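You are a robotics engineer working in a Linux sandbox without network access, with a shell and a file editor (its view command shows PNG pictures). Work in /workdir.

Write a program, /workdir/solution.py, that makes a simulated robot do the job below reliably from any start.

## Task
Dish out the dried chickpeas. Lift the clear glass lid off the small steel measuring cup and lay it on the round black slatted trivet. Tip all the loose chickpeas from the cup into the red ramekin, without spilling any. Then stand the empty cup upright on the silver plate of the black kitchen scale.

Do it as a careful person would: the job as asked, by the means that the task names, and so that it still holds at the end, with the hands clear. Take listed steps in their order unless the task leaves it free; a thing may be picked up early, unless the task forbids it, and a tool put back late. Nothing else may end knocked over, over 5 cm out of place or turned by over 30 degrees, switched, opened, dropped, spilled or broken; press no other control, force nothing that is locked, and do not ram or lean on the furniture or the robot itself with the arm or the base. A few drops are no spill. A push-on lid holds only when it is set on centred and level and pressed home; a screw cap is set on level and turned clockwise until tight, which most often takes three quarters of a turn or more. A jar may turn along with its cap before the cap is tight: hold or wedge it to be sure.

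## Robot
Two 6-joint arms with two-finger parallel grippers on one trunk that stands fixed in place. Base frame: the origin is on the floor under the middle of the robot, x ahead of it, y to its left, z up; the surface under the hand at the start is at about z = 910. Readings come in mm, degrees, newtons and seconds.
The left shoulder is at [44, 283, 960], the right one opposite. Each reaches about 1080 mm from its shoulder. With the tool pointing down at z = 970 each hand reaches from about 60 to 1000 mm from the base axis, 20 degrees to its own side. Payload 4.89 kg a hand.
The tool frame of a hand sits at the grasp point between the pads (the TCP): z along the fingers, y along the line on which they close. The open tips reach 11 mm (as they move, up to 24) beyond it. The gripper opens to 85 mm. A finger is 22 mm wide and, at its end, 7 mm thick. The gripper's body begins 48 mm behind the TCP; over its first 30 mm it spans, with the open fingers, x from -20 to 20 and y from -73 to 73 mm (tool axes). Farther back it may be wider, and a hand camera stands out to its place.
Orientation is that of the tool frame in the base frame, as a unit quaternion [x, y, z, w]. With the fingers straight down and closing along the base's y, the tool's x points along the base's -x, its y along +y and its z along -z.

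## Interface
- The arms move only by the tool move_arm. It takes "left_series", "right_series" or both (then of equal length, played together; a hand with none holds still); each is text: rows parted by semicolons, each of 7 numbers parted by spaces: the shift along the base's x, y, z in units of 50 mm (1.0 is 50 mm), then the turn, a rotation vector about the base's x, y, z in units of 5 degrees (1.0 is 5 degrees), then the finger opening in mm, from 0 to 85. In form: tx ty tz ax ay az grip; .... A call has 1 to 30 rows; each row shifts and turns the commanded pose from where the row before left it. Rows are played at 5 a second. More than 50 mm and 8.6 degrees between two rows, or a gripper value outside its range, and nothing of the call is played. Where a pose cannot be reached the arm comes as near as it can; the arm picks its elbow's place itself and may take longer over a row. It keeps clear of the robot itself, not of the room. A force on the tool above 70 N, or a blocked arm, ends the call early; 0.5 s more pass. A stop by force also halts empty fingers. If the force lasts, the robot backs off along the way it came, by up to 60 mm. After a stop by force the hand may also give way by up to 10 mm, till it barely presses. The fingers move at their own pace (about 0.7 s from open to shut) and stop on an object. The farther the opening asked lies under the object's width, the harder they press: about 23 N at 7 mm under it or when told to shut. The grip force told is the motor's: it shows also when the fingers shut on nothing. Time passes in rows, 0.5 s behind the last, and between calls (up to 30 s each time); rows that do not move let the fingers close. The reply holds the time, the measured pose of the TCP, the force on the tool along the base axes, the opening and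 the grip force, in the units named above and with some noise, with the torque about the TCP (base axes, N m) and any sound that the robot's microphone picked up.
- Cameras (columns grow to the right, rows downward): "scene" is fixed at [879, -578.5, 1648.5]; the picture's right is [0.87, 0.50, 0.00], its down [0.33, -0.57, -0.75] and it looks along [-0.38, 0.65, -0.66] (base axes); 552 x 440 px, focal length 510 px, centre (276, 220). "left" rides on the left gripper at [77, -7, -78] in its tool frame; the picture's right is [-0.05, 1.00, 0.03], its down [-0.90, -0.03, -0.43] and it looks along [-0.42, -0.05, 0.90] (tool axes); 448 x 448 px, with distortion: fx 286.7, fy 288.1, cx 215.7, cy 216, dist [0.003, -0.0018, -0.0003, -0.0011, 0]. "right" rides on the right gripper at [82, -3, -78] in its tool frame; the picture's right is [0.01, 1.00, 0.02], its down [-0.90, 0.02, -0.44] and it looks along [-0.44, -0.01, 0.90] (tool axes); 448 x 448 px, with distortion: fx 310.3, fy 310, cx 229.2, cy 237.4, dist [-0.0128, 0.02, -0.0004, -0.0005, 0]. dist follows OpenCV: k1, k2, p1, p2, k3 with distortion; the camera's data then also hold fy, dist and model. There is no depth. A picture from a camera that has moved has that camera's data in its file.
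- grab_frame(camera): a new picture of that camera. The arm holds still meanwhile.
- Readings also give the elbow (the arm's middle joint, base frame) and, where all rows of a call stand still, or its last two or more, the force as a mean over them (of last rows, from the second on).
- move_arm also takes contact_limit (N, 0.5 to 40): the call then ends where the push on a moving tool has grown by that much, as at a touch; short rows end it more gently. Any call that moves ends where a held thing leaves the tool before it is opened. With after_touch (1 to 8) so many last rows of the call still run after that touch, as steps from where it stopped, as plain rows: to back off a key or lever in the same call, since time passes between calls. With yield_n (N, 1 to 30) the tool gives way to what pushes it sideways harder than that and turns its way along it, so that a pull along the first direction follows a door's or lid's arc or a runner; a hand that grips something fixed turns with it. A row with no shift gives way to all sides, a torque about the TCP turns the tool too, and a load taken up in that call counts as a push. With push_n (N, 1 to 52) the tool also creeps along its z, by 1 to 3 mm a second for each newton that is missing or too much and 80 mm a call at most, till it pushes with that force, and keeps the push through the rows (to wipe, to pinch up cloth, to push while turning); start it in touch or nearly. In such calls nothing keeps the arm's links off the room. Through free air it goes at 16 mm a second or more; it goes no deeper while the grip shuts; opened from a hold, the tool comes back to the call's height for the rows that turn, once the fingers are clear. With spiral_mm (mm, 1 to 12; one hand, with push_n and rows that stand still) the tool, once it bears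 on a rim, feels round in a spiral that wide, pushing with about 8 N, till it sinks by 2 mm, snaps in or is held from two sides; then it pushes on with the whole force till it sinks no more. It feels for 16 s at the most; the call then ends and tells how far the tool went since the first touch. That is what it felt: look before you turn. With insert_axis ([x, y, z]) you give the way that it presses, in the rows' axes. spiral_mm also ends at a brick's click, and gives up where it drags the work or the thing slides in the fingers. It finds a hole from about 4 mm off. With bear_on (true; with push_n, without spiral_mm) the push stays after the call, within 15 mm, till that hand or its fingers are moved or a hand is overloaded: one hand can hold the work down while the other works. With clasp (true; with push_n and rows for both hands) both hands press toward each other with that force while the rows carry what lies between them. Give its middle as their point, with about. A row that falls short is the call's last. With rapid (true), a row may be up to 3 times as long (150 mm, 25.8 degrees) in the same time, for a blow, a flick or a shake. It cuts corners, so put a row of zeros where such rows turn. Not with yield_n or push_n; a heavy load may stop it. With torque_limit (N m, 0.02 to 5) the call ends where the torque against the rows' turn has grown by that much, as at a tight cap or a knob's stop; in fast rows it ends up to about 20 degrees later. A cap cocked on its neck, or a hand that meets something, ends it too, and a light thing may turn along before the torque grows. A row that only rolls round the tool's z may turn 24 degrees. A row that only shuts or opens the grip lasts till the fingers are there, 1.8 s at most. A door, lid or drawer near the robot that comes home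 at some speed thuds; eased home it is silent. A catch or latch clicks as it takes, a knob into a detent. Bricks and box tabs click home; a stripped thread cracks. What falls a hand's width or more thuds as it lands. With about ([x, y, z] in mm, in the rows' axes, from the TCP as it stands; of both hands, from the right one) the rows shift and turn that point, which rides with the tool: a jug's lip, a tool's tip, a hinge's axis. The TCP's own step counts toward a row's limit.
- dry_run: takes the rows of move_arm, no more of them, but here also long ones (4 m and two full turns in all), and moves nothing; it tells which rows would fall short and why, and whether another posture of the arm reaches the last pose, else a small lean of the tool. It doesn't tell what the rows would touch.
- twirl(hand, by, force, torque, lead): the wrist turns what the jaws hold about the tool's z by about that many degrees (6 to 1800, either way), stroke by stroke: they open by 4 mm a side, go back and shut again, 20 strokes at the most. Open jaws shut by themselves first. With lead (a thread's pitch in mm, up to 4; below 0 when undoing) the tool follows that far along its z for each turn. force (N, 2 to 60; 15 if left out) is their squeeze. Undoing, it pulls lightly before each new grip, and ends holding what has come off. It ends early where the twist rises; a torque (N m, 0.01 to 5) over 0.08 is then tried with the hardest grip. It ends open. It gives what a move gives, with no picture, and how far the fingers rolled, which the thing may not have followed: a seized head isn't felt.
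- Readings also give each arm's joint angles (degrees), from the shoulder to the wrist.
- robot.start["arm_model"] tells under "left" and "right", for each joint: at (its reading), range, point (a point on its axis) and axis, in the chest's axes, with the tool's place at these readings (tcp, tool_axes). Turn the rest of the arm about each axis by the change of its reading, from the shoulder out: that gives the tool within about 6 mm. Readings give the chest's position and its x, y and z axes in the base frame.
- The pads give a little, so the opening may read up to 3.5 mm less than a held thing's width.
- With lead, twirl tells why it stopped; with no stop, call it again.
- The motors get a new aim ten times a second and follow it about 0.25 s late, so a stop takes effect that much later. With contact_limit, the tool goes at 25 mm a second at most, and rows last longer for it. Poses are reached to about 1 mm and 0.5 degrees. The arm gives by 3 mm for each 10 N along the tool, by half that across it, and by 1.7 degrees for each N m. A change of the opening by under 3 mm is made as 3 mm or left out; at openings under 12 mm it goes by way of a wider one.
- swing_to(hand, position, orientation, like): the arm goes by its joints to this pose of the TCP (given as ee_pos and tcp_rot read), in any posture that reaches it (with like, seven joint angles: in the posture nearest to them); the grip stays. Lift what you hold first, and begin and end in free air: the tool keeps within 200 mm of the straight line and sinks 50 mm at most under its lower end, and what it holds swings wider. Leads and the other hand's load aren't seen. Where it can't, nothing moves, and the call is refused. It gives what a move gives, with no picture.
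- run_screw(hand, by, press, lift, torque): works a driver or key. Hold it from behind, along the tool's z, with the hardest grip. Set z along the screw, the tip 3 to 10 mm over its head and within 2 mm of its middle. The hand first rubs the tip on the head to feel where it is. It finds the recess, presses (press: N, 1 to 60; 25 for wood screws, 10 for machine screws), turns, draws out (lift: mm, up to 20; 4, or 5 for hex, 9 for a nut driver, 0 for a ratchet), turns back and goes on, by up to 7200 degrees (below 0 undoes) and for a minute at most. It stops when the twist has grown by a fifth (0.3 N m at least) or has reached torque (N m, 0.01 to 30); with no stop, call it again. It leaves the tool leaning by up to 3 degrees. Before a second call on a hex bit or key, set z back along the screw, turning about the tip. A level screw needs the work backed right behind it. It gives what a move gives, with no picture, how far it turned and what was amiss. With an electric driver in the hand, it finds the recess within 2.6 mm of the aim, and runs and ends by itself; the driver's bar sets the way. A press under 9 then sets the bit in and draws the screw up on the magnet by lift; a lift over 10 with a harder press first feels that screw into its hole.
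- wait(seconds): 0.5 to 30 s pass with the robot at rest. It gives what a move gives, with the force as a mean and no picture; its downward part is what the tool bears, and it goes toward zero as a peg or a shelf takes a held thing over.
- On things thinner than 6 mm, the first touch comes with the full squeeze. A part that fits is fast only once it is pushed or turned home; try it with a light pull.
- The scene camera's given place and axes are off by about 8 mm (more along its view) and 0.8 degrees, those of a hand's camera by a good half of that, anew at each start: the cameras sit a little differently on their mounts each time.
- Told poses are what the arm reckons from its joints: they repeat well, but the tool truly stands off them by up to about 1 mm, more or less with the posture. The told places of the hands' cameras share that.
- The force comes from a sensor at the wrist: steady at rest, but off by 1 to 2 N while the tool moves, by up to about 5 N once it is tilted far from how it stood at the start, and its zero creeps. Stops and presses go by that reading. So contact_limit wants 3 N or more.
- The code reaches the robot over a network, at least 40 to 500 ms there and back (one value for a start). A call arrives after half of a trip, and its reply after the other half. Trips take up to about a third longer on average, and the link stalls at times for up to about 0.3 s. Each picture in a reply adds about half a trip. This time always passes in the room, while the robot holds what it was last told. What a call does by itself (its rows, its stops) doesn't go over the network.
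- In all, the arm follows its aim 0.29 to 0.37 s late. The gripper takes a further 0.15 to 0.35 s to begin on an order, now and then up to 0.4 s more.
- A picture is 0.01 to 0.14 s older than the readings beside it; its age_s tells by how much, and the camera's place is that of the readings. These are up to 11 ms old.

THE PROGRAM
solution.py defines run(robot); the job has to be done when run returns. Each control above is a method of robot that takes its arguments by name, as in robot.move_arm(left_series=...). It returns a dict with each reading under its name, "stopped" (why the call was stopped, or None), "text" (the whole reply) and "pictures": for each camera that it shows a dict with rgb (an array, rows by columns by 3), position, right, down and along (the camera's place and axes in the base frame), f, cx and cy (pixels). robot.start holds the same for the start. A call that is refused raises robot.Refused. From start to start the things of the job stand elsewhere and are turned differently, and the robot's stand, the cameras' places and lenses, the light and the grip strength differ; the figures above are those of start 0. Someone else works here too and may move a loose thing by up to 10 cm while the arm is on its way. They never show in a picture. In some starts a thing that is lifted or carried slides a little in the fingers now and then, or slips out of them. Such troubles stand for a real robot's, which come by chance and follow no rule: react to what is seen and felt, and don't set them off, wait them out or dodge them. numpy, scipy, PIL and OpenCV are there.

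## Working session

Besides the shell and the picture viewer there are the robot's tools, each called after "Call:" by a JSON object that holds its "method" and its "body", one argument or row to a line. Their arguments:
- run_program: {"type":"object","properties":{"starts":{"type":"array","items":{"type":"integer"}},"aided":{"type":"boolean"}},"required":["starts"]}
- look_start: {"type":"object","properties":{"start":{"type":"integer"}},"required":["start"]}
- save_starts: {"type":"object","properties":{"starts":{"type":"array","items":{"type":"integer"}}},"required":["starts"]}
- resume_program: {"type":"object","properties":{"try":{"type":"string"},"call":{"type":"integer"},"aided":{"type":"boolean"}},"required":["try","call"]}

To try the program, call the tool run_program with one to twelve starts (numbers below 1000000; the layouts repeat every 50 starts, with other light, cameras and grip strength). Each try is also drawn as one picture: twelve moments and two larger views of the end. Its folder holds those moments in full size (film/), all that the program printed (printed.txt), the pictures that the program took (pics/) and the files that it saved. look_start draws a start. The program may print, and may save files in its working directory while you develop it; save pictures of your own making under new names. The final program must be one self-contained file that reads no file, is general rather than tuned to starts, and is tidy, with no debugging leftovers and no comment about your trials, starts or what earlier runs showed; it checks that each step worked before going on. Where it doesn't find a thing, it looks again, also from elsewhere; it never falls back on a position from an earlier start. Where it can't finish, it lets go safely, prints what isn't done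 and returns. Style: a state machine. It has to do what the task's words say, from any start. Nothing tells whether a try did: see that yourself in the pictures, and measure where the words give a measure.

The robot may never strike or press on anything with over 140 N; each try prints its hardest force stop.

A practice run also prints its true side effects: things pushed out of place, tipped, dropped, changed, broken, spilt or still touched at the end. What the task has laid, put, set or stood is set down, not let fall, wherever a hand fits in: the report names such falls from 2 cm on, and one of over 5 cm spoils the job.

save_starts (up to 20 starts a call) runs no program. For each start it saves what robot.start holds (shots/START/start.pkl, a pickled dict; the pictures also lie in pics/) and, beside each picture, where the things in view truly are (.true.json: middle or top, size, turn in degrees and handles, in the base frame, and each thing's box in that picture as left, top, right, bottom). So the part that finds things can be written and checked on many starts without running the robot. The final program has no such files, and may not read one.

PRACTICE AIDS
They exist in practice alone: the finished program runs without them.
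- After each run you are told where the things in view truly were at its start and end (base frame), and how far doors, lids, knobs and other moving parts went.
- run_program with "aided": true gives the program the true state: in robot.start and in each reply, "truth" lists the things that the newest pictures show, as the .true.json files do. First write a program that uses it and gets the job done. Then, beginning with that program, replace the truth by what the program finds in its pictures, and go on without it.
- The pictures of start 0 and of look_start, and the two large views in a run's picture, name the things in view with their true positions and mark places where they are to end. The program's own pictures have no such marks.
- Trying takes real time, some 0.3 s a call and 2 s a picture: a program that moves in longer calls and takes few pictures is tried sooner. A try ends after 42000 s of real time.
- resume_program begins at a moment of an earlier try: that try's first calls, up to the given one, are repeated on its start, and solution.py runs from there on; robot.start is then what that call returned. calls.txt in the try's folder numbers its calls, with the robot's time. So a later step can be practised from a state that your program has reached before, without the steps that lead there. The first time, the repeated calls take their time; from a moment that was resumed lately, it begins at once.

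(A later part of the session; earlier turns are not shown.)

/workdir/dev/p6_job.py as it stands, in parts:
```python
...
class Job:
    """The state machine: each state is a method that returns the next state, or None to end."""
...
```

```bash
cd /workdir && cat dev/p1_body.py dev/p2_cam.py dev/p3_find.py
```

```text
# ---------------------------------------------------------------------------- the arm's body

class Body:
    """Reach and shape of one arm, in the posture (elbow up, wrist out) that it starts in."""

    # Balls that cover the gripper: x, y, z in the tool frame, and radius.
    GRIPPER = np.array([(0, side * y, z, r) for side in (-1, 1) for y, z, r in
                        [(46, 3, 11), (48, -15, 13), (54, -36, 18), (56, -56, 20), (50, -76, 22),
                         (28, -60, 20)]] +
                       [(0, 0, z, r) for z, r in
                        [(-100, 38), (-130, 42), (-165, 42), (-200, 42), (-235, 42), (-262, 42)]],
                       float)

    def __init__(self, model, chest, camera):
        points = np.array(model["point"]) + chest
        tcp, along = np.array(model["tcp"]) + chest, np.array(model["tool_axes"][2])
        across = np.array(model["axis"][1])
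        self.base = points[0]
        self.hand = (tcp - points[5]) @ along
        wrist = tcp - self.hand * along
        self.offset = (wrist - self.base) @ across
        self.link = np.linalg.norm(wrist - points[5])
        self.upper, self.fore = (np.linalg.norm(np.cross(points[i + 1] - points[i], across))
                                 for i in (2, 3))
        self.balls = np.vstack([self.GRIPPER, [*(camera + [5, 0, -11]), 29],
                                [*(camera + [-25, 0, -32]), 20]])

    def solve(self, positions, rotations):
        """For stacked poses: whether each is in reach, the wrist's roll, and balls on the links."""
        along = rotations[:, :, 2]
        wrist = positions - self.hand * along
        spoke = wrist - self.base
        pan = (np.arctan2(spoke[:, 1], spoke[:, 0])
               - np.arcsin(np.clip(self.offset / apart(wrist, self.base), -1, 1)))
        out, across = heading(np.degrees(pan)), heading(np.degrees(pan) + 90)
        link = unit(np.cross(along, across))
        knee = wrist - self.link * link
        radial, height = dot(knee - self.base, out), knee[:, 2] - self.base[2]
        bend = np.arccos(np.clip((radial ** 2 + height ** 2 - self.upper ** 2 - self.fore ** 2)
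                                 / (2 * self.upper * self.fore), -1, 1))
        lean = (np.arctan2(radial, height)
                - np.arctan2(self.fore * np.sin(bend), self.upper + self.fore * np.cos(bend)))
        roll = np.degrees(np.arctan2(dot(rotations[:, :, 1], link), -dot(rotations[:, :, 0], link)))
        reached = ((bend > np.radians(14)) & (bend < np.radians(155)) & (np.abs(roll) < 170)
                   & (dot(along, across) > -0.77) & (dot(along, across) < 0.95))
        elbow = self.base + self.upper * (np.sin(lean)[:, None] * out + np.cos(lean)[:, None] * UP)
        end = knee - self.offset * across
        centres = ([end + part * (elbow - end) for part in np.linspace(0.1, 0.9, 9)]
                   + [end + length * across for length in (-15, 20, 55, 90, 125)]
                   + [knee + length * link for length in (-20, 20, 60)])
        return reached, roll, np.stack(centres, axis=1)

    def clearance(self, positions, rotations, room, load=None):
        """For stacked poses: the gap between arm (with its load) and room, -inf out of reach."""
        reached, roll, links = self.solve(positions, rotations)
        balls = self.balls if load is None else np.vstack([self.balls, load])
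        centres = positions[:, None] + np.einsum("nij,kj->nki", rotations, balls[:, :3])
        gap = np.minimum((room.distance(centres) - balls[:, 3]).min(axis=1),
                         room.distance(links).min(axis=1) - 46)
        return np.where(reached, gap, -np.inf), roll


# ---------------------------------------------------------------------------- cameras

def edge_field(light):
    """For each pixel the way across its edge (a unit vector at twice that angle) and its slope."""
    gx, gy = (cv2.Sobel(light, cv2.CV_32F, *order, scale=1 / 8) for order in ((1, 0), (0, 1)))
    xx, yy, xy = ((a * b).mean(axis=2) for a, b in ((gx, gx), (gy, gy), (gx, gy)))
    return np.dstack([xx - yy, 2 * xy]) / (xx + yy + 1e-9)[..., None], np.sqrt(xx + yy)


class Mount:
    """How far a hand camera truly sits off its told place: turn and shift in its own axes."""

    def __init__(self):
        self.error = np.zeros(6)


class Shot:
    """A hand camera's picture, with what is needed to look up points of the room in it."""

    def __init__(self, picture, mount, tool):
        self.mount, self.tool = mount, tool
        self.rgb = picture["rgb"].astype(np.float32)
        self.told_place = np.array(picture["position"], float)
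        self.told_axes = np.array([picture[key] for key in ("right", "down", "along")], float).T
        self.focal = np.array([picture["f"], picture.get("fy", picture["f"])], float)
        self.middle = np.array([picture["cx"], picture["cy"]], float)
        self.dist = np.array(picture.get("dist", np.zeros(5)), float)
        self.light = np.log(cv2.GaussianBlur(self.rgb, (0, 0), 0.7) + 12)
        self.grey = self.light.mean(axis=2)
        across, slope = edge_field(self.light)
        self.sharp = slope / (slope + 0.06)
        self.edges = across * self.sharp[..., None]
        self.free = np.ones(self.grey.shape, np.float32)
        for *centre, radius in Body.GRIPPER:
            self.hide(tool[0] + tool[1] @ centre + (radius + 4) * BALL)

    def frame(self, error=None):
        error = self.mount.error if error is None else error
        return self.told_place + self.told_axes @ error[3:], self.told_axes @ turn_by(error[:3])

    @property
    def place(self):
        return self.frame()[0]

    def project(self, points):
        place, axes = self.frame()
        local = (points - place) @ axes
        x, y = (np.clip(local[..., i] / np.maximum(local[..., 2], 1), -1.5, 1.5) for i in (0, 1))
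        k1, k2, p1, p2, k3 = self.dist
        square = np.minimum(x * x + y * y, 2)
        gain = 1 + square * (k1 + square * (k2 + square * k3))
        bent = np.stack([x * gain + 2 * p1 * x * y + p2 * (square + 2 * x * x),
                         y * gain + 2 * p2 * x * y + p1 * (square + 2 * y * y)], axis=-1)
        return bent * self.focal + self.middle

    def hide(self, points):
        """Mark the pixels behind a body with these corners as showing nothing of the room."""
        points = points[(points - self.place) @ self.told_axes[:, 2] > 10]
        if len(points):
            corners = self.project(points).round().astype(np.int32)
            cv2.fillConvexPoly(self.free, cv2.convexHull(corners), 0)

    def sample(self, points, *layers):
        """The values of each layer (an array as large as the picture) at a grid of points."""
        pixels = self.project(points).astype(np.float32)
        return [cv2.remap(layer, pixels, None, cv2.INTER_LINEAR) for layer in layers]


class Chart:
    """A level grid: its rows run along the base's x, its columns along y."""

    def __init__(self, cell, low=(240, -520), high=(1120, 560)):
        self.cell, self.low = cell, np.array(low, float)
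        self.xy = np.stack(np.meshgrid(*(np.arange(a, b, cell, dtype=float)
                                         for a, b in zip(low, high)), indexing="ij"), axis=-1)

    def points(self, z):
        return np.dstack([self.xy, np.full(self.xy.shape[:2], z)])

    def draw(self, shot, z, layer):
        """The shot as seen from straight above if all it shows lay at that height; and its mask."""
        values, free = shot.sample(self.points(z), layer, shot.free)
        return values, cv2.erode((free > 0.99).astype(np.uint8), np.ones((5, 5), np.uint8)) > 0

    def pattern(self, shot, z):
        """The fine pattern of the drawn shot, without its lighting; and its mask."""
        grey, seen = self.draw(shot, z, shot.grey)
        weight = seen.astype(np.float32)
        fine, coarse = (cv2.GaussianBlur(grey * weight, (0, 0), width / self.cell)
                        / (cv2.GaussianBlur(weight, (0, 0), width / self.cell) + 1e-6)
                        for width in (1.3, 5.0))
        return (fine - coarse) * weight, seen


def match_counter(shots, level, cell, search):
    """Spots of the counter's pattern seen twice: (shot, shot, ray, ray), rays in camera axes."""
    chart = Chart(cell)
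    half, slack = int(22 / cell), int(np.ceil(search / cell))
    box = np.ones((2 * half + 1,) * 2, np.uint8)
    patterns, usable = [], []
    for shot in shots:
        pattern, seen = chart.pattern(shot, level)
        plain = seen & (np.abs(pattern) < 0.15) & (apart(chart.xy, shot.place) < 450)
        patterns.append(np.clip(pattern, -0.06, 0.06))
        usable.append(cv2.erode(plain.astype(np.uint8), box) > 0)
    lattice = np.zeros_like(usable[0])
    edge = half + slack
    lattice[edge:-edge - 1:half, edge:-edge - 1:half] = True
    matches = []
    for a, b in combinations(range(len(shots)), 2):
        frames = shots[a].frame(), shots[b].frame()
        for i, j in np.argwhere(lattice & usable[a] & usable[b]):
            fit = cv2.matchTemplate(patterns[b][i - edge:i + edge + 1, j - edge:j + edge + 1],
                                    patterns[a][i - half:i + half + 1, j - half:j + half + 1],
                                    cv2.TM_CCOEFF_NORMED)
            k, m = np.unravel_index(fit.argmax(), fit.shape)
            if fit[k, m] < 0.55 or min(k, m) == 0 or max(k, m) == 2 * slack:
                continue
            shift = cell * (np.array([k + summit(*fit[k - 1:k + 2, m]),
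                                      m + summit(*fit[k, m - 1:m + 2])]) - slack)
            spots = np.append(chart.xy[i, j], level), np.append(chart.xy[i, j] + shift, level)
            matches.append((a, b, *((spot - place) @ axes
                                    for spot, (place, axes) in zip(spots, frames))))
    return matches


def summit(before, at, after):
    """Where a parabola through three evenly spaced values peaks, from the middle one."""
    return 0.5 * (after - before) / max(2 * at - before - after, 1e-9)


def calibrate(shots, level):
    """Set the mounts' errors so that all shots agree on the counter; return its height, or None."""
    mounts = list(dict.fromkeys(shot.mount for shot in shots))
    owner = [mounts.index(shot.mount) for shot in shots]
    spread = np.concatenate([np.tile([0.5, 0.5, 0.5, 4.0, 4.0, 7.0], len(mounts)),
                             np.tile([0.04] * 3 + [0.35] * 3, len(shots))])

    def misfit(values):
        errors = values[1:].reshape(-1, 6)
        places, axes = stack([shot.frame(errors[owner[k]] + errors[len(mounts) + k])
                              for k, shot in enumerate(shots)])
        spots = []
        for index, rays in ((first, first_rays), (second, second_rays)):
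            ways = np.einsum("nij,nj->ni", axes[index], rays)
            spots.append(places[index] + ways * ((values[0] - places[index, 2]) / ways[:, 2])[:, None])
        return (spots[0] - spots[1])[:, :2]

    values = np.append(level, np.zeros(len(spread)))
    for cell, search, tolerances in ((2.0, 32, (16, 8, 4, 2)), (1.25, 5, (2, 1, 0.6))):
        matches = match_counter(shots, values[0], cell, search)
        if len(matches) < 80:
            return None
        first, second, first_rays, second_rays = (np.array(column) for column in zip(*matches))
        for tolerance in tolerances:
            weight = 1 / tolerance / (1 + dot(misfit(values), misfit(values)) / tolerance ** 2)
            values = least_squares(
                lambda v: np.append(misfit(v) * weight[:, None], v[1:] / spread), values,
                x_scale=np.append(5.0, spread), method="lm", max_nfev=3 * (len(values) + 1)).x
        for mount, error in zip(mounts, values[1:].reshape(-1, 6)):
            mount.error = error
    agreed = np.linalg.norm(misfit(values), axis=1) < 1.0
    counts = np.bincount(np.append(first[agreed], second[agreed]), minlength=len(shots))
    tied = np.bincount(owner, counts >= 10)
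    STAT.append((len(matches), agreed.mean().round(2), np.median(np.linalg.norm(misfit(values), axis=1)).round(2), counts, (values[1:]/spread)[12:].std().round(2)))  # DEBUG
    return values[0] if agreed.mean() > 0.5 and tied.min() >= 3 else None


# ---------------------------------------------------------------------------- round things

@dataclass(frozen=True)
class Kind:
    """A sort of round thing: its usual size, the circles (radius, height) that its edges draw,
    and a test of its colours that gives 1 or more where they are right."""
    name: str
    radius: float
    height: float
    circles: tuple
    looks: object = None
    least: float = 0.3          # the least share of its circles that has to show
    skirt: float = 0.0          # how far the rest of it reaches beyond the radius
    floors: tuple = (0,)        # the heights over the counter at which it may stand


@dataclass(frozen=True, eq=False)
class Thing:
    """A round thing as it was seen; foot is the middle of its underside."""
    kind: Kind
    foot: np.ndarray
    axes: np.ndarray
    size: float = 1.0
    score: float = 0.0

    def at(self, local):
        return self.foot + self.size * np.asarray(local) @ self.axes.T

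    @property
    def top(self):
        return self.at(self.kind.height * UP)

    @property
    def radius(self):
        return self.size * self.kind.radius

    @property
    def lean(self):
        return np.degrees(np.arccos(np.clip(self.axes[2, 2], -1, 1)))

    def into(self, pose):
        """The thing as seen from that pose's frame."""
        return replace(self, foot=(self.foot - pose[0]) @ pose[1], axes=pose[1].T @ self.axes)

    def out_of(self, pose):
        return replace(self, foot=pose[0] + pose[1] @ self.foot, axes=pose[1] @ self.axes)


def tones(shots, thing, *rings):
    """Colours along these circles of a thing, at the places where all of them are in view."""
    samples = [shot.sample(thing.at(circles(rings)), shot.light, shot.free) for shot in shots]
    return np.concatenate([light[:, free.min(axis=0) > 0.99] for light, free in samples], axis=1)


def tint(colours, channel):
    return 1.5 * (colours[..., channel] - colours.mean(axis=-1))


def share(flags):
    return flags.sum() / (flags.size + 4)


def has_gasket(shots, lid):
    blue = tint(tones(shots, lid, (43, 6), (43, 7.5), (42, 8), (48, 4), (35, 17)), 2)
    return share(blue[:3].max(axis=0) - blue[3:].max(axis=0) > 0.08) / 0.15


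def has_red_rim(shots, ramekin):
    red = tint(tones(shots, ramekin, (34, 44), *((radius, 44) for radius in range(40, 48))), 0)
    return share(red[1:].max(axis=0) - red[0] > 0.12) / 0.45


def is_steel(shots, cup):
    rim = tones(shots, cup, (39, 52), (40.5, 52), (42, 52), (44, 52))
    coloured = np.maximum(tint(rim, 0) - 0.4, tint(rim, 2) - 0.3).max(axis=0) > 0
    return share(~coloured) / 0.8


def has_slats(shots, trivet):
    points = trivet.at(circles([(radius, 17) for radius in range(20, 80, 7)]))
    samples = [shot.sample(points, shot.edges, shot.free) for shot in shots]
    aligned = sum(np.linalg.norm(edges[free > 0.99].sum(axis=0)) for edges, free in samples)
    return aligned / (sum(free.sum() for _, free in samples) + 30) / 0.13


def is_bright_on_dark(shots, plate):
    inside, outside = tones(shots, plate, (46, 19), (57, 19)).mean(axis=-1)
    return share(inside - outside > 0.2) / 0.7


RAMEKIN = Kind("ramekin", 44.5, 46, ((42.5, 44), (44.5, 43), (41, 45.5)), has_red_rim)
TRIVET = Kind("trivet", 90, 18, ((90.5, 13.5), (82.5, 15.5)), has_slats)
PLATE = Kind("scale", 51.5, 19.5, ((51.5, 19),), is_bright_on_dark, least=0.45, skirt=62)
CUP = Kind("cup", 39, 52, ((39, 52),), is_steel, least=0.4, floors=(0, PLATE.height))
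LID = Kind("lid", 50.5, 17, ((50.5, 4.7), (43, 8), (42, 12), (39.5, 16.5)), has_gasket,
           least=0.18, floors=(0, TRIVET.height, CUP.height))
BYSTANDERS = (Kind("large bowl", 74, 92, ((73.5, 87), (71.5, 91.5), (69, 89.5))),
              Kind("small bowl", 65, 70, ((58, 67), (63.5, 68))),
              Kind("pan", 100, 130, ((98, 127.5),), least=0.35))


def outline(shots, lines):
    """How well sets of lines (set, line, point, xyz) run along edges in the shots: 0 to 1."""
    total, seen = 0.0, 0.15 * lines[0, ..., 0].size
    for shot in shots:
        pixels = shot.project(lines).astype(np.float32)
        u, v = unit(np.gradient(pixels, axis=2) + 1e-6).reshape(len(lines), -1, 2).transpose(2, 0, 1)
        edges, free = (cv2.remap(layer, pixels.reshape(len(lines), -1, 2), None, cv2.INTER_LINEAR)
                       for layer in (shot.edges, shot.free))
        total += dot(edges[..., 0] * (v * v - u * u) - edges[..., 1] * 2 * u * v, free)
        seen += free.sum(axis=1)
    return total / seen


def showing(shots, thing):
    """The shots that show a good part of the thing."""
    rim = thing.at(circles(thing.kind.circles[:1]))
    return [shot for shot in shots if shot.sample(rim, shot.free)[0].mean() > 0.3]


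def refine(shots, thing, shift=2.0, rise=0.0, size=0.015, lean=0.0, tries=120):
    """Fit the thing's circles to the edges; the figures say how far each value may be off."""
    spread = np.array([shift, shift, rise, size, lean, lean])
    local = circles(thing.kind.circles)
    chance = np.random.default_rng(0)
    best = np.zeros(6)
    for reach in (1.0, 0.6, 0.35, 0.2, 0.1):
        values = best + reach * spread * np.vstack([np.zeros(6), chance.normal(size=(tries, 6))])
        axes = thing.axes @ turn("x", values[:, 4]) @ turn("y", values[:, 5])
        feet = (thing.foot + values[:, :3] @ thing.axes.T
                + thing.kind.height * (thing.axes[:, 2] - axes[:, :, 2]))
        sizes = thing.size + values[:, 3]
        scores = outline(shots, feet[:, None, None]
                         + local @ (axes * sizes[:, None, None]).transpose(0, 2, 1)[:, None])
        k = np.argmax(scores)
        best = values[k]
    return Thing(thing.kind, feet[k], axes[k], sizes[k], scores[k])


def circle_map(shots, chart, radius, z):
    """For each cell of the chart: how well a level circle round it runs along edges."""
    half = int(1.06 * radius / chart.cell) + 3
    rows, columns = np.mgrid[-half:half + 1, -half:half + 1] * chart.cell
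    band = np.exp(-0.5 * ((np.hypot(rows, columns) - radius) / (0.5 + 0.015 * radius)) ** 2)
    band /= band.sum()
    twice = 2 * np.arctan2(rows, columns)
    field = np.zeros(chart.xy.shape[:2] + (3,), np.float32)
    for shot in shots:
        light, seen = chart.draw(shot, z, shot.light)
        across, slope = edge_field(light)
        field += np.dstack([across * (seen * slope / (slope + 0.06))[..., None], seen])
    first, second, seen = (cv2.filter2D(field[..., i], -1, band * wave, borderType=cv2.BORDER_CONSTANT)
                           for i, wave in enumerate((np.cos(twice), np.sin(twice), 1.0)))
    return (first + second) / (seen + 0.2 * np.sqrt(len(shots)))


def find_all(shots, kind, floor, near=None, within=130):
    """Things of that kind standing at height floor, the clearest first."""
    reach = within + 1.1 * kind.radius
    chart = Chart(2.0) if near is None else Chart(1.0, near[:2] - reach, near[:2] + reach)
    fit = np.mean([circle_map(shots, chart, radius, floor + height)
                   for radius, height in kind.circles[:2]], axis=0)
    if near is not None:
        fit[apart(chart.xy, near) > within] = 0
    peaks = (fit == ndimage.maximum_filter(fit, int(40 / chart.cell))) & (fit > 0.4 * kind.least)
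    found = []
    for spot in chart.xy[peaks][np.argsort(-fit[peaks])[:8]]:
        thing = Thing(kind, np.append(spot, floor), np.eye(3))
        views = showing(shots, thing)
        STAT.append([spot, fit[tuple(((spot-chart.low)/chart.cell).round().astype(int))], kind.looks(views, thing) if views and kind.looks else 0, None, 0])  # DEBUG
        if views and (kind.looks is None or kind.looks(views, thing) > 0.5):
            thing = refine(views, thing)
            STAT[-1][3:] = thing, kind.looks(views, thing) if kind.looks else 1  # DEBUG
            if thing.score > kind.least and (kind.looks is None or kind.looks(views, thing) >= 1):
                found.append(thing)
    return sorted(found, key=lambda thing: -thing.score)


def with_handle(shots, cup):
    """The cup with its x axis along its handle, or None where no handle shows."""
    sides = np.array([[(x, side * 7.4, 50.5) for x in range(50, 104, 2)]
                      for side in (-1, 1)])
    ways = turn("z", np.arange(0, 360, 0.5))
    scores = outline(shots, cup.foot + cup.size * sides @ ways.transpose(0, 2, 1)[:, None])
    STAT.append((scores.max(), np.roll(scores, -scores.argmax())[40:-40].max()))  # DEBUG
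    return replace(cup, axes=ways[scores.argmax()]) if scores.max() > 0.2 else None


def fit_held_cup(shot, cup):
    """Where the cup sits now, from its rim and the edge of its bottom."""
    rim = replace(CUP, circles=((39.2, 52), (38.2, 52), (36.5, 52)))
    bottom = replace(CUP, circles=((35.5, 1), (37, 1)))
    cup = refine([shot], replace(cup, kind=rim), shift=3, rise=1.5, size=0, tries=500)
    cup = refine([shot], replace(cup, kind=bottom), shift=0, size=0, lean=6, tries=300)
    return replace(cup, kind=CUP)


def grainy_area(shot, vessel):
    """How much of the smooth vessel's inside shows round grains, in mm^2."""
    opening = shot.project(vessel.at(circles([(0.85 * vessel.kind.radius, vessel.kind.height)])[0]))
    inside = cv2.fillConvexPoly(np.zeros(shot.grey.shape), opening.round().astype(np.int32), 1)
    scale = shot.focal[0] / np.linalg.norm(vessel.foot - shot.place)
    down, right = (slope * inside * scale
                   for slope in np.gradient(cv2.GaussianBlur(shot.grey, (0, 0), 1.3 * scale)))
    xx, yy, xy = (cv2.GaussianBlur(a * b, (0, 0), 3.5 * scale)
                  for a, b in ((right, right), (down, down), (right, down)))
    all_ways = np.sqrt(np.maximum(xx + yy - np.hypot(xx - yy, 2 * xy), 0))
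    STAT.append(all_ways.max())  # DEBUG
    return (all_ways > 0.03).sum() / scale ** 2
```

```bash
cd /workdir && cat dev/p4_room.py dev/p5_arm.py dev/debug.py dev/build.py dev/ed.py dev/summ.py; ls dev; ls
```

```text
# ---------------------------------------------------------------------------- the room

class Room:
    """What stands on the counter: the job's things, other round things, and unknown clutter."""

    CLUTTER = 80        # height taken for whatever hides the counter and is no known thing

    def __init__(self, shots, level, things):
        self.level, self.things, self.others = level, things, []
        seen = [thing for kind in BYSTANDERS for thing in find_all(shots, kind, level)]
        for thing in sorted(seen, key=lambda thing: -thing.score):
            if all(apart(thing.foot, other.foot) > 0.75 * (thing.radius + other.radius)
                   for other in [*things.values(), *self.others]):
                self.others.append(thing)
        self.chart = Chart(2.0)
        unknown = ~bare_counter(shots, self.chart, level)
        for thing in things.values():
            unknown &= apart(self.chart.xy, thing.foot) > thing.radius + thing.kind.skirt + 20
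        unknown = cv2.morphologyEx(unknown.astype(np.uint8), cv2.MORPH_OPEN,
                                   cv2.getStructuringElement(cv2.MORPH_ELLIPSE, (23, 23)))
        self.to_clutter = ndimage.distance_transform_edt(unknown == 0) * self.chart.cell - 10

    def distance(self, points):
        """From each point to the nearest surface."""
        cells = np.moveaxis((points[..., :2] - self.chart.low) / self.chart.cell, -1, 0)
        blocks = [(ndimage.map_coordinates(self.to_clutter, cells, order=0, mode="nearest"),
                   self.level + self.CLUTTER)]
        blocks += [(apart(points, thing.foot) - thing.radius - thing.kind.skirt, thing.top[2])
                   for thing in [*self.things.values(), *self.others]]
        nearest = points[..., 2] - self.level
        for beside, top in blocks:
            nearest = np.minimum(nearest, np.hypot(beside.clip(0), (points[..., 2] - top).clip(0)))
        return nearest

    def without(self, *kinds):
        room = copy(self)
        room.things = {kind: thing for kind, thing in self.things.items() if kind not in kinds}
        return room


def bare_counter(shots, chart, level):
    """The cells of the chart where several shots show the same pattern at the counter's height."""
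    def around(values):
        return cv2.GaussianBlur(values, (0, 0), 7 / chart.cell)

    patterns, seen = zip(*(chart.pattern(shot, level) for shot in shots))
    patterns = [np.clip(pattern, -0.05, 0.05) for pattern in patterns]
    strength = [np.sqrt(around(pattern ** 2) + 1e-6) for pattern in patterns]
    return sum((around(patterns[a] * patterns[b]) > 0.65 * strength[a] * strength[b])
               & seen[a] & seen[b] for a, b in combinations(range(len(shots)), 2)) >= 2


# ---------------------------------------------------------------------------- moving an arm

class Trouble(Exception):
    """Something did not go as it should."""


class Arm:
    """One arm with its gripper and camera. load is the held thing, in the tool frame."""

    def __init__(self, robot, name):
        self.robot, self.name, self.side = robot, name, 1 if name == "left" else -1
        self.grip, self.load, self.mount = OPEN, None, Mount()
        self.read(robot.start)
        picture = robot.start["pictures"][name]
        self.camera = (picture["position"] - self.pose[0]) @ self.pose[1]
        self.sight, self.picture_down = (picture[key] @ self.pose[1] for key in ("along", "down"))
        self.body = Body(robot.start["arm_model"][name], np.array(robot.start["chest position"]),
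                         self.camera)

    def read(self, reply):
        self.pose = (np.array(reply[self.name + "_ee_pos"], float),
                     Rotation.from_quat(reply[self.name + "_tcp_rot"]).as_matrix())
        self.gap = reply[self.name + "_finger_gap"]

    @property
    def held(self):
        """The load in the base frame."""
        return self.load.out_of(self.pose)

    @property
    def lost_load(self):
        return self.load is not None and self.gap < self.grip + 8

    def play(self, poses, **limits):
        """One call of move_arm through these poses; returns why it was stopped, or None."""
        rows = [[*((p1 - p0) / 50), *(turn_between(r0, r1) / 5), self.grip]
                for (p0, r0), (p1, r1) in zip([self.pose] + poses, poses)]
        series = ";".join(" ".join(f"{value:.5f}" for value in row) for row in rows)
        try:
            reply = self.robot.move_arm(**{self.name + "_series": series}, **limits)
        except self.robot.Refused as refusal:
            raise Trouble(f"a move was refused: {refusal}") from refusal
        self.read(reply)
        trace(self, reply, poses)  # DEBUG
        if self.lost_load:
            raise Trouble(f"the {self.load.kind.name} slipped out of the fingers")
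        return reply["stopped"]

    def follow(self, poses, step=40, swing=7):
        """Go through the poses, by at most step mm and swing degrees a row."""
        while poses:
            fine = subdivide([self.pose] + poses, step, swing)
            part, poses = fine[:29], fine[29:]
            stopped = self.play(part + part[-1:])
            if (np.linalg.norm(part[-1][0] - self.pose[0]) > 6
                    or np.linalg.norm(turn_between(self.pose[1], part[-1][1])) > 3):
                raise Trouble(stopped or f"the {self.name} arm fell short")

    def shift(self, by, step=15):
        self.follow([(self.pose[0] + by, self.pose[1])], step)

    def feel(self, pose, step=2.5, force=4):
        """Go slowly to the pose; returns whether a touch ended the move."""
        fine = subdivide([self.pose, pose], step, 2) + [pose]
        return any(self.play(fine[k:k + 30], contact_limit=force) for k in range(0, len(fine), 30))

    def close_on(self, thing, width):
        """Shut the fingers; returns whether they hold something of that width."""
        self.grip = width - 22
        self.play([self.pose] * 2)
        if abs(self.gap - width) < 6:
            self.load = thing.into(self.pose)
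        return self.load is not None

    def let_go(self):
        self.grip, self.load = OPEN, None
        self.play([self.pose] * 2)

    def back_off(self):
        self.shift(30 * (UP - self.pose[1][:, 2]), 10)

    def look(self):
        """Take a shot. A held cup is measured anew in it, as it may have slid."""
        shot = Shot(self.robot.grab_frame(camera=self.name)["pictures"][self.name],
                    self.mount, self.pose)
        if self.load:
            kind = self.load.kind
            if kind is CUP:
                self.load = fit_held_cup(shot, self.held).into(self.pose)
            shot.hide(self.held.at(circles([(kind.radius + 3, kind.circles[0][1])])))
        keep(self, shot)  # DEBUG
        return shot

    def viewing(self, target, rotation, distance):
        """The pose from which the camera sees the target that far off, past any load."""
        ray = unit(self.sight - (0.27 if self.load else 0.05) * self.picture_down)
        return target - rotation @ (self.camera + distance * ray), rotation

    def holding(self, foot, axes):
        """The pose (or stacked poses) that give the load this foot and these axes."""
        rotation = axes @ self.load.axes.T
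        return foot - rotation @ self.load.foot, rotation

    def clearance(self, poses, room, bulk=None):
        """Gap to the room for stacked poses; bulk is the balls of the load that count."""
        positions, rotations = poses
        if self.load:
            bulk = BULK[self.load.kind] if bulk is None else bulk
            bulk = np.column_stack([self.load.at(bulk[:, :3]), bulk[:, 3]])
        gap, roll = self.body.clearance(positions.reshape(-1, 3), rotations.reshape(-1, 3, 3),
                                        room, bulk)
        gap, roll = gap.reshape(positions.shape[:-1]), roll.reshape(positions.shape[:-1])
        if gap.ndim == 2:       # each row is a path, which can't roll through the wrist's stop
            gap[:, 1:][np.abs(np.diff(roll)) > 180] = -np.inf
        return gap

    def rolling(self, poses, start=None):
        """How far the wrist rolls to each of the stacked poses, from where it is or from start."""
        return abs(self.body.solve(*poses)[1] - self.body.solve(*stack([start or self.pose]))[1])

    def ways_to(self, goal, level):
        """Ways to the pose, the lowest first: a load goes round things rather than over them.

        Where the wrist can't follow those, the hand is drawn in and held more upright, and at
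        last it is turned the long way round.
        """
        (start, rotation), end = self.pose, goal[0]
        spin = turn_between(rotation, goal[1])
        aside = heading(bearing(end - start) + 90)
        inward = heading(bearing(self.body.base - (start + end) / 2))

        def way(height, bow, upright=0, round_by=0):
            first, last = (np.append(p[:2], max(p[2], level + height)) for p in (start, end))
            bends = np.linalg.norm(spin) / 120 + np.linalg.norm(bow) / 20 + upright / 2
            poses = [(first, rotation)]
            for part in np.linspace(0, 1, 2 + int(bends))[1:-1]:
                turned = turn("z", part * round_by) @ turn_by(part * spin) @ rotation
                poses.append((first + part * (last - first) + 2 * np.sqrt(part - part ** 2) * bow,
                              turn_by(upright * np.cross(UP, turned[:, 2])) @ turned))
            return poses + [(last, goal[1])]

        heights = (0, 110, 125, 140, 160, 180, 210, 250)
        bows = (0, 50, -50, 100, -100, 150, -150) if self.load else (0,)
        for height, bow in product(heights, bows):
            yield way(height, bow * aside)
        for round_by in (0, -360 * np.sign(spin[2])):
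            for height, arch, bow in product(heights, (0, 70), range(0, 361, 60)):
                yield way(height, arch * UP + bow * inward, 20, round_by)

    def travel(self, goal, room):
        """Go to the pose by the first way that is well clear of everything, else the clearest."""
        best, widest = None, 0
        for way in self.ways_to(goal, room.level):
            gap = self.clearance(stack(way[:1] + subdivide(way, 12, 5)), room).min()
            if gap > widest:
                best, widest = way, gap
            if gap >= 15:
                break
        if best is None:
            raise Trouble(f"the {self.name} arm finds no free way")
        note('travel', len(best), widest, 'mid', (best[len(best) // 2][0] - room.level * UP).round())  # DEBUG
        self.follow(best + [goal], *((20, 5) if self.load else (40, 7)))

    def look_at(self, target, rotation, distance, room):
        """Take a shot of the target, from a place turned and raised as far as room demands."""
        turns, rises = choices(range(0, 360, 5), range(0, 120, 10))
        views = self.viewing(target + rises[:, None] * UP, turn("z", turns) @ rotation, distance)
        cost = 0.05 * self.rolling(views, self.viewing(target, rotation, distance)) + 0.03 * rises
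        best = roomiest(np.minimum(self.clearance(views, room), 15), cost, "look")
        self.travel((views[0][best], views[1][best]), room)
        return self.look()


def roomiest(gaps, cost, what):
    """Index of the choice with most room for its cost. The gaps err on the small side."""
    if gaps.max() < -6:
        raise Trouble(f"there is no room to {what}")
    best = np.argmax(np.where(gaps < -6, -np.inf, np.minimum(gaps, 25) - cost))  # DEBUG
    what == 'look' or note('choice', what, best, gaps[best], gaps.max())  # DEBUG
    return np.argmax(np.where(gaps < -6, -np.inf, np.minimum(gaps, 25) - cost))


def ball_ring(radius, height, size):
    return [(*point, size) for point in circles([(radius, height)])[0, ::6]]


HANDLE = np.array([(x, 0, 50, 11) for x in range(50, 120, 17)], float)
BULK = {LID: np.array(ball_ring(44, 7, 9) + ball_ring(20, 8, 8)),
        CUP: np.vstack([ball_ring(29, 11, 12) + ball_ring(28, 40, 13), HANDLE])}




import pickle, time
CUP_GRIP=cup_grip(180,53); STAT=[]; LOG=[]; TRUTH={}; LAST={}
np.set_printoptions(suppress=True,linewidth=200,precision=1)
NAMES={'lid':'glass jar lid','cup':'measuring cup','ramekin':'ramekin','trivet':'trivetT','scale':'scale plateT'}
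def note(*a):
    with open('trace.txt','a') as f: print(*[('%.2f'%x if isinstance(x,(float,np.floating)) else x) for x in a],file=f)
def soak(r):
    TRUTH.update({t['name']+('T' if 'top' in t else ''):t for t in r.get('truth') or []})
def trace(arm,r,poses):
    ex=''
    for k,t in TRUTH.items():
        if 'lump' in k or 'button' in k: continue
        c=np.array(t.get('centre',t.get('top')))
        if arm.load and NAMES[arm.load.kind.name]==k: ex+=f" inhand {arm.pose[1].T@(c-arm.pose[0])} tilt {t.get('tilt')}"
        elif k in LAST and np.linalg.norm(c-LAST[k])>1.5: ex+=f' MOVED {k} {c-LAST[k]} yaw {t.get("yaw")} tilt {t.get("tilt")}'
        LAST[k]=c
    n=arm.name
    note(' ',n[0],r['clock'],len(poses),arm.pose[0].round(),'err',np.linalg.norm(arm.pose[0]-poses[-1][0]),'gap',arm.gap,'F',r[n+'_force'],ex,(r['stopped'] or '')[:70],[(k,r[k]) for k in r if not k.startswith(('left','right','chest','stopped')) and k not in ('text','clock','truth','pictures')] or '')
def keep(arm,shot):
    LOG.append((sys._getframe(2).f_code.co_name,arm.name,LAST['pic'],arm.pose,arm.load and (arm.load.kind.name,arm.load.foot,arm.load.axes),list(TRUTH.values())))
    note('  shot',len(LOG)-1,*(('held',CUP_GRIP@arm.load.top,(CUP_GRIP@arm.load.axes)[:2,2]*57.3,arm.load.score) if arm.load and arm.load.kind is CUP else ()))
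def judge(t,found=(),shots=None):
    T=TRUTH.get(NAMES[t.kind.name]); e=''
    if T:
        c=np.array(T.get('centre',T.get('top')))
        if t.kind is CUP: c=c-42.5*heading(T['yaw'])
        e='ERR %s'%((t.top if 'top' in T else (t.top+t.foot)/2)-c)
    note('  seen',t.kind.name,t.foot,'size',t.size,'lean',t.lean,'yaw',bearing(t.axes[:,0]),'score',t.score,*(('looks',t.kind.looks(showing(shots,t),t),'second',max([0.]+[f.score for f in found if f is not t])) if shots else ()),e)
import sys
class Spy:
    def __init__(s,r): s.r=r; s.start=r.start; s.Refused=r.Refused; soak(r.start)
    def __getattr__(s,n):
        def f(**k):
            r=getattr(s.r,n)(**k); soak(r)
            if n=='grab_frame': LAST['pic']=r['pictures'][k['camera']]
            return r
        return f
def debug_run(robot):
    job=Job(Spy(robot))
    try: job.run()
    finally:
        pickle.dump(LOG,open('log.pkl','wb'))
        pickle.dump((job.room and job.room.level,job.left.mount.error,job.right.mount.error),open('cal.pkl','wb'))
        if job.room: note('others',[(t.kind.name,t.foot.round(),round(float(t.score),2)) for t in job.room.others]); cv2.imwrite('clutter.png',((job.room.to_clutter<0)*255).astype(np.uint8)[::-1,::-1])
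import glob,sys
src=''.join(open(f).read().rstrip('\n')+'\n\n\n' for f in sorted(glob.glob('/workdir/dev/p[0-9]_*.py'))).rstrip('\n')+'\n'
if 'final' in sys.argv: src=''.join(l for l in src.splitlines(True) if not l.rstrip().endswith('# DEBUG'))
else:
    src+=open('/workdir/dev/debug.py').read()
    for a in sys.argv[1:]: src+=open(a).read()
compile(src,'solution.py','exec'); open('/workdir/solution.py','w').write(src); print(len(src.splitlines()),'lines')
def sub(f,a,b):
    s=open(f).read(); assert s.count(a)==1,(f,a,s.count(a)); open(f,'w').write(s.replace(a,b))
def between(f,a,b,new):
    s=open(f).read(); i=s.index(a); j=s.index(b,i); open(f,'w').write(s[:i]+new+s[j:])
import sys,glob,re,numpy as np
np.set_printoptions(suppress=True,linewidth=200,precision=2)
runs=sorted([r for p in sys.argv[1:] for r in glob.glob(f'/workdir/runs/{p}_*')],key=lambda r:int(r.split('start')[1])); K={}; C={}
for r in runs:
    t=open(r+'/trace.txt').read(); f=lambda p:[float(x) for x in re.findall(p,t)]
    print(r.split('/')[-1],'gaps',[round(x) for x in f(r'choice \D+ \d+ (\S+)')],'trav',min(f(r'travel \d+ (\S+)') or [0]),'left',[round(x) for x in f(r'left over (\S+)')],'arr',[round(x) for x in f(r'arrived (\S+)')],'set',f(r'set \w+ \[.* (\S+) *\]'),'oth',''.join(x[0] for x in re.findall(r"\('(pan|large|small)",t)),re.findall(r'(?:TROUBLE|not spotted) (.*)',t),[m for m in re.findall(r'MOVED (.*?) yaw',t)])
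    for m in re.finditer(r'seen (\w+) .*size (\S+) .* score (\S+) looks (\S+) second (\S+)(?: ERR \[(.*)\])?',t):
        e=np.array(m[6].split(),float) if m[6] else np.zeros(3)
        K.setdefault(m[1],[]).append([float(m[2]),float(m[3]),float(m[4]),float(m[3])-float(m[5]),np.hypot(*e[:2]),abs(e[2])])
    for m in re.finditer(r'confirm (\w+) (\S+) (\S+)',t): C.setdefault(m[1],[]).append([float(m[2]),float(m[3])])
print('confirm',{k:(np.min(v,0)[0].item(),np.max(v,0)[1].item()) for k,v in C.items()})
for k,v in K.items(): print(k,'min size/score/looks/lead',np.min(v,0)[:4],'max size/exy/ez',np.max(v,0)[[0,4,5]])
aided1.py
atlas.py
bare.py
build.py
cal
cam0.py
chain.sh
common.py
cover.py
debug.py
ed.py
lib0.py
mont.py
p0_head.py
p1_body.py
p2_cam.py
p3_find.py
p4_room.py
p5_arm.py
p6_job.py
pan.py
plan_test.py
rooms.py
stats0.py
summ.py
t1.py
t_cal.py
t_chain.py
t_close.py
t_conf.py
t_find.py
t_hand.py
t_pea.py
t_pour.py
v1.py
x1.py
x2.py
dev
pics
runs
shots
solution.py
start0
v
```

```bash
cd /workdir && cat > dev/x3.py <<'EOF'


# experiment: force a steep grasp first
_take = Job.take_cup
def take_cup(self):
    if not hasattr(self, 'forced'):
        self.forced = True
        self.failures[self.take_cup] = 100
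        try:
            return _take(self)
        finally:
            self.failures[self.take_cup] = 0
    return _take(self)
Job.take_cup = take_cup
EOF
python dev/build.py dev/x3.py
```

```text
1237 lines
```

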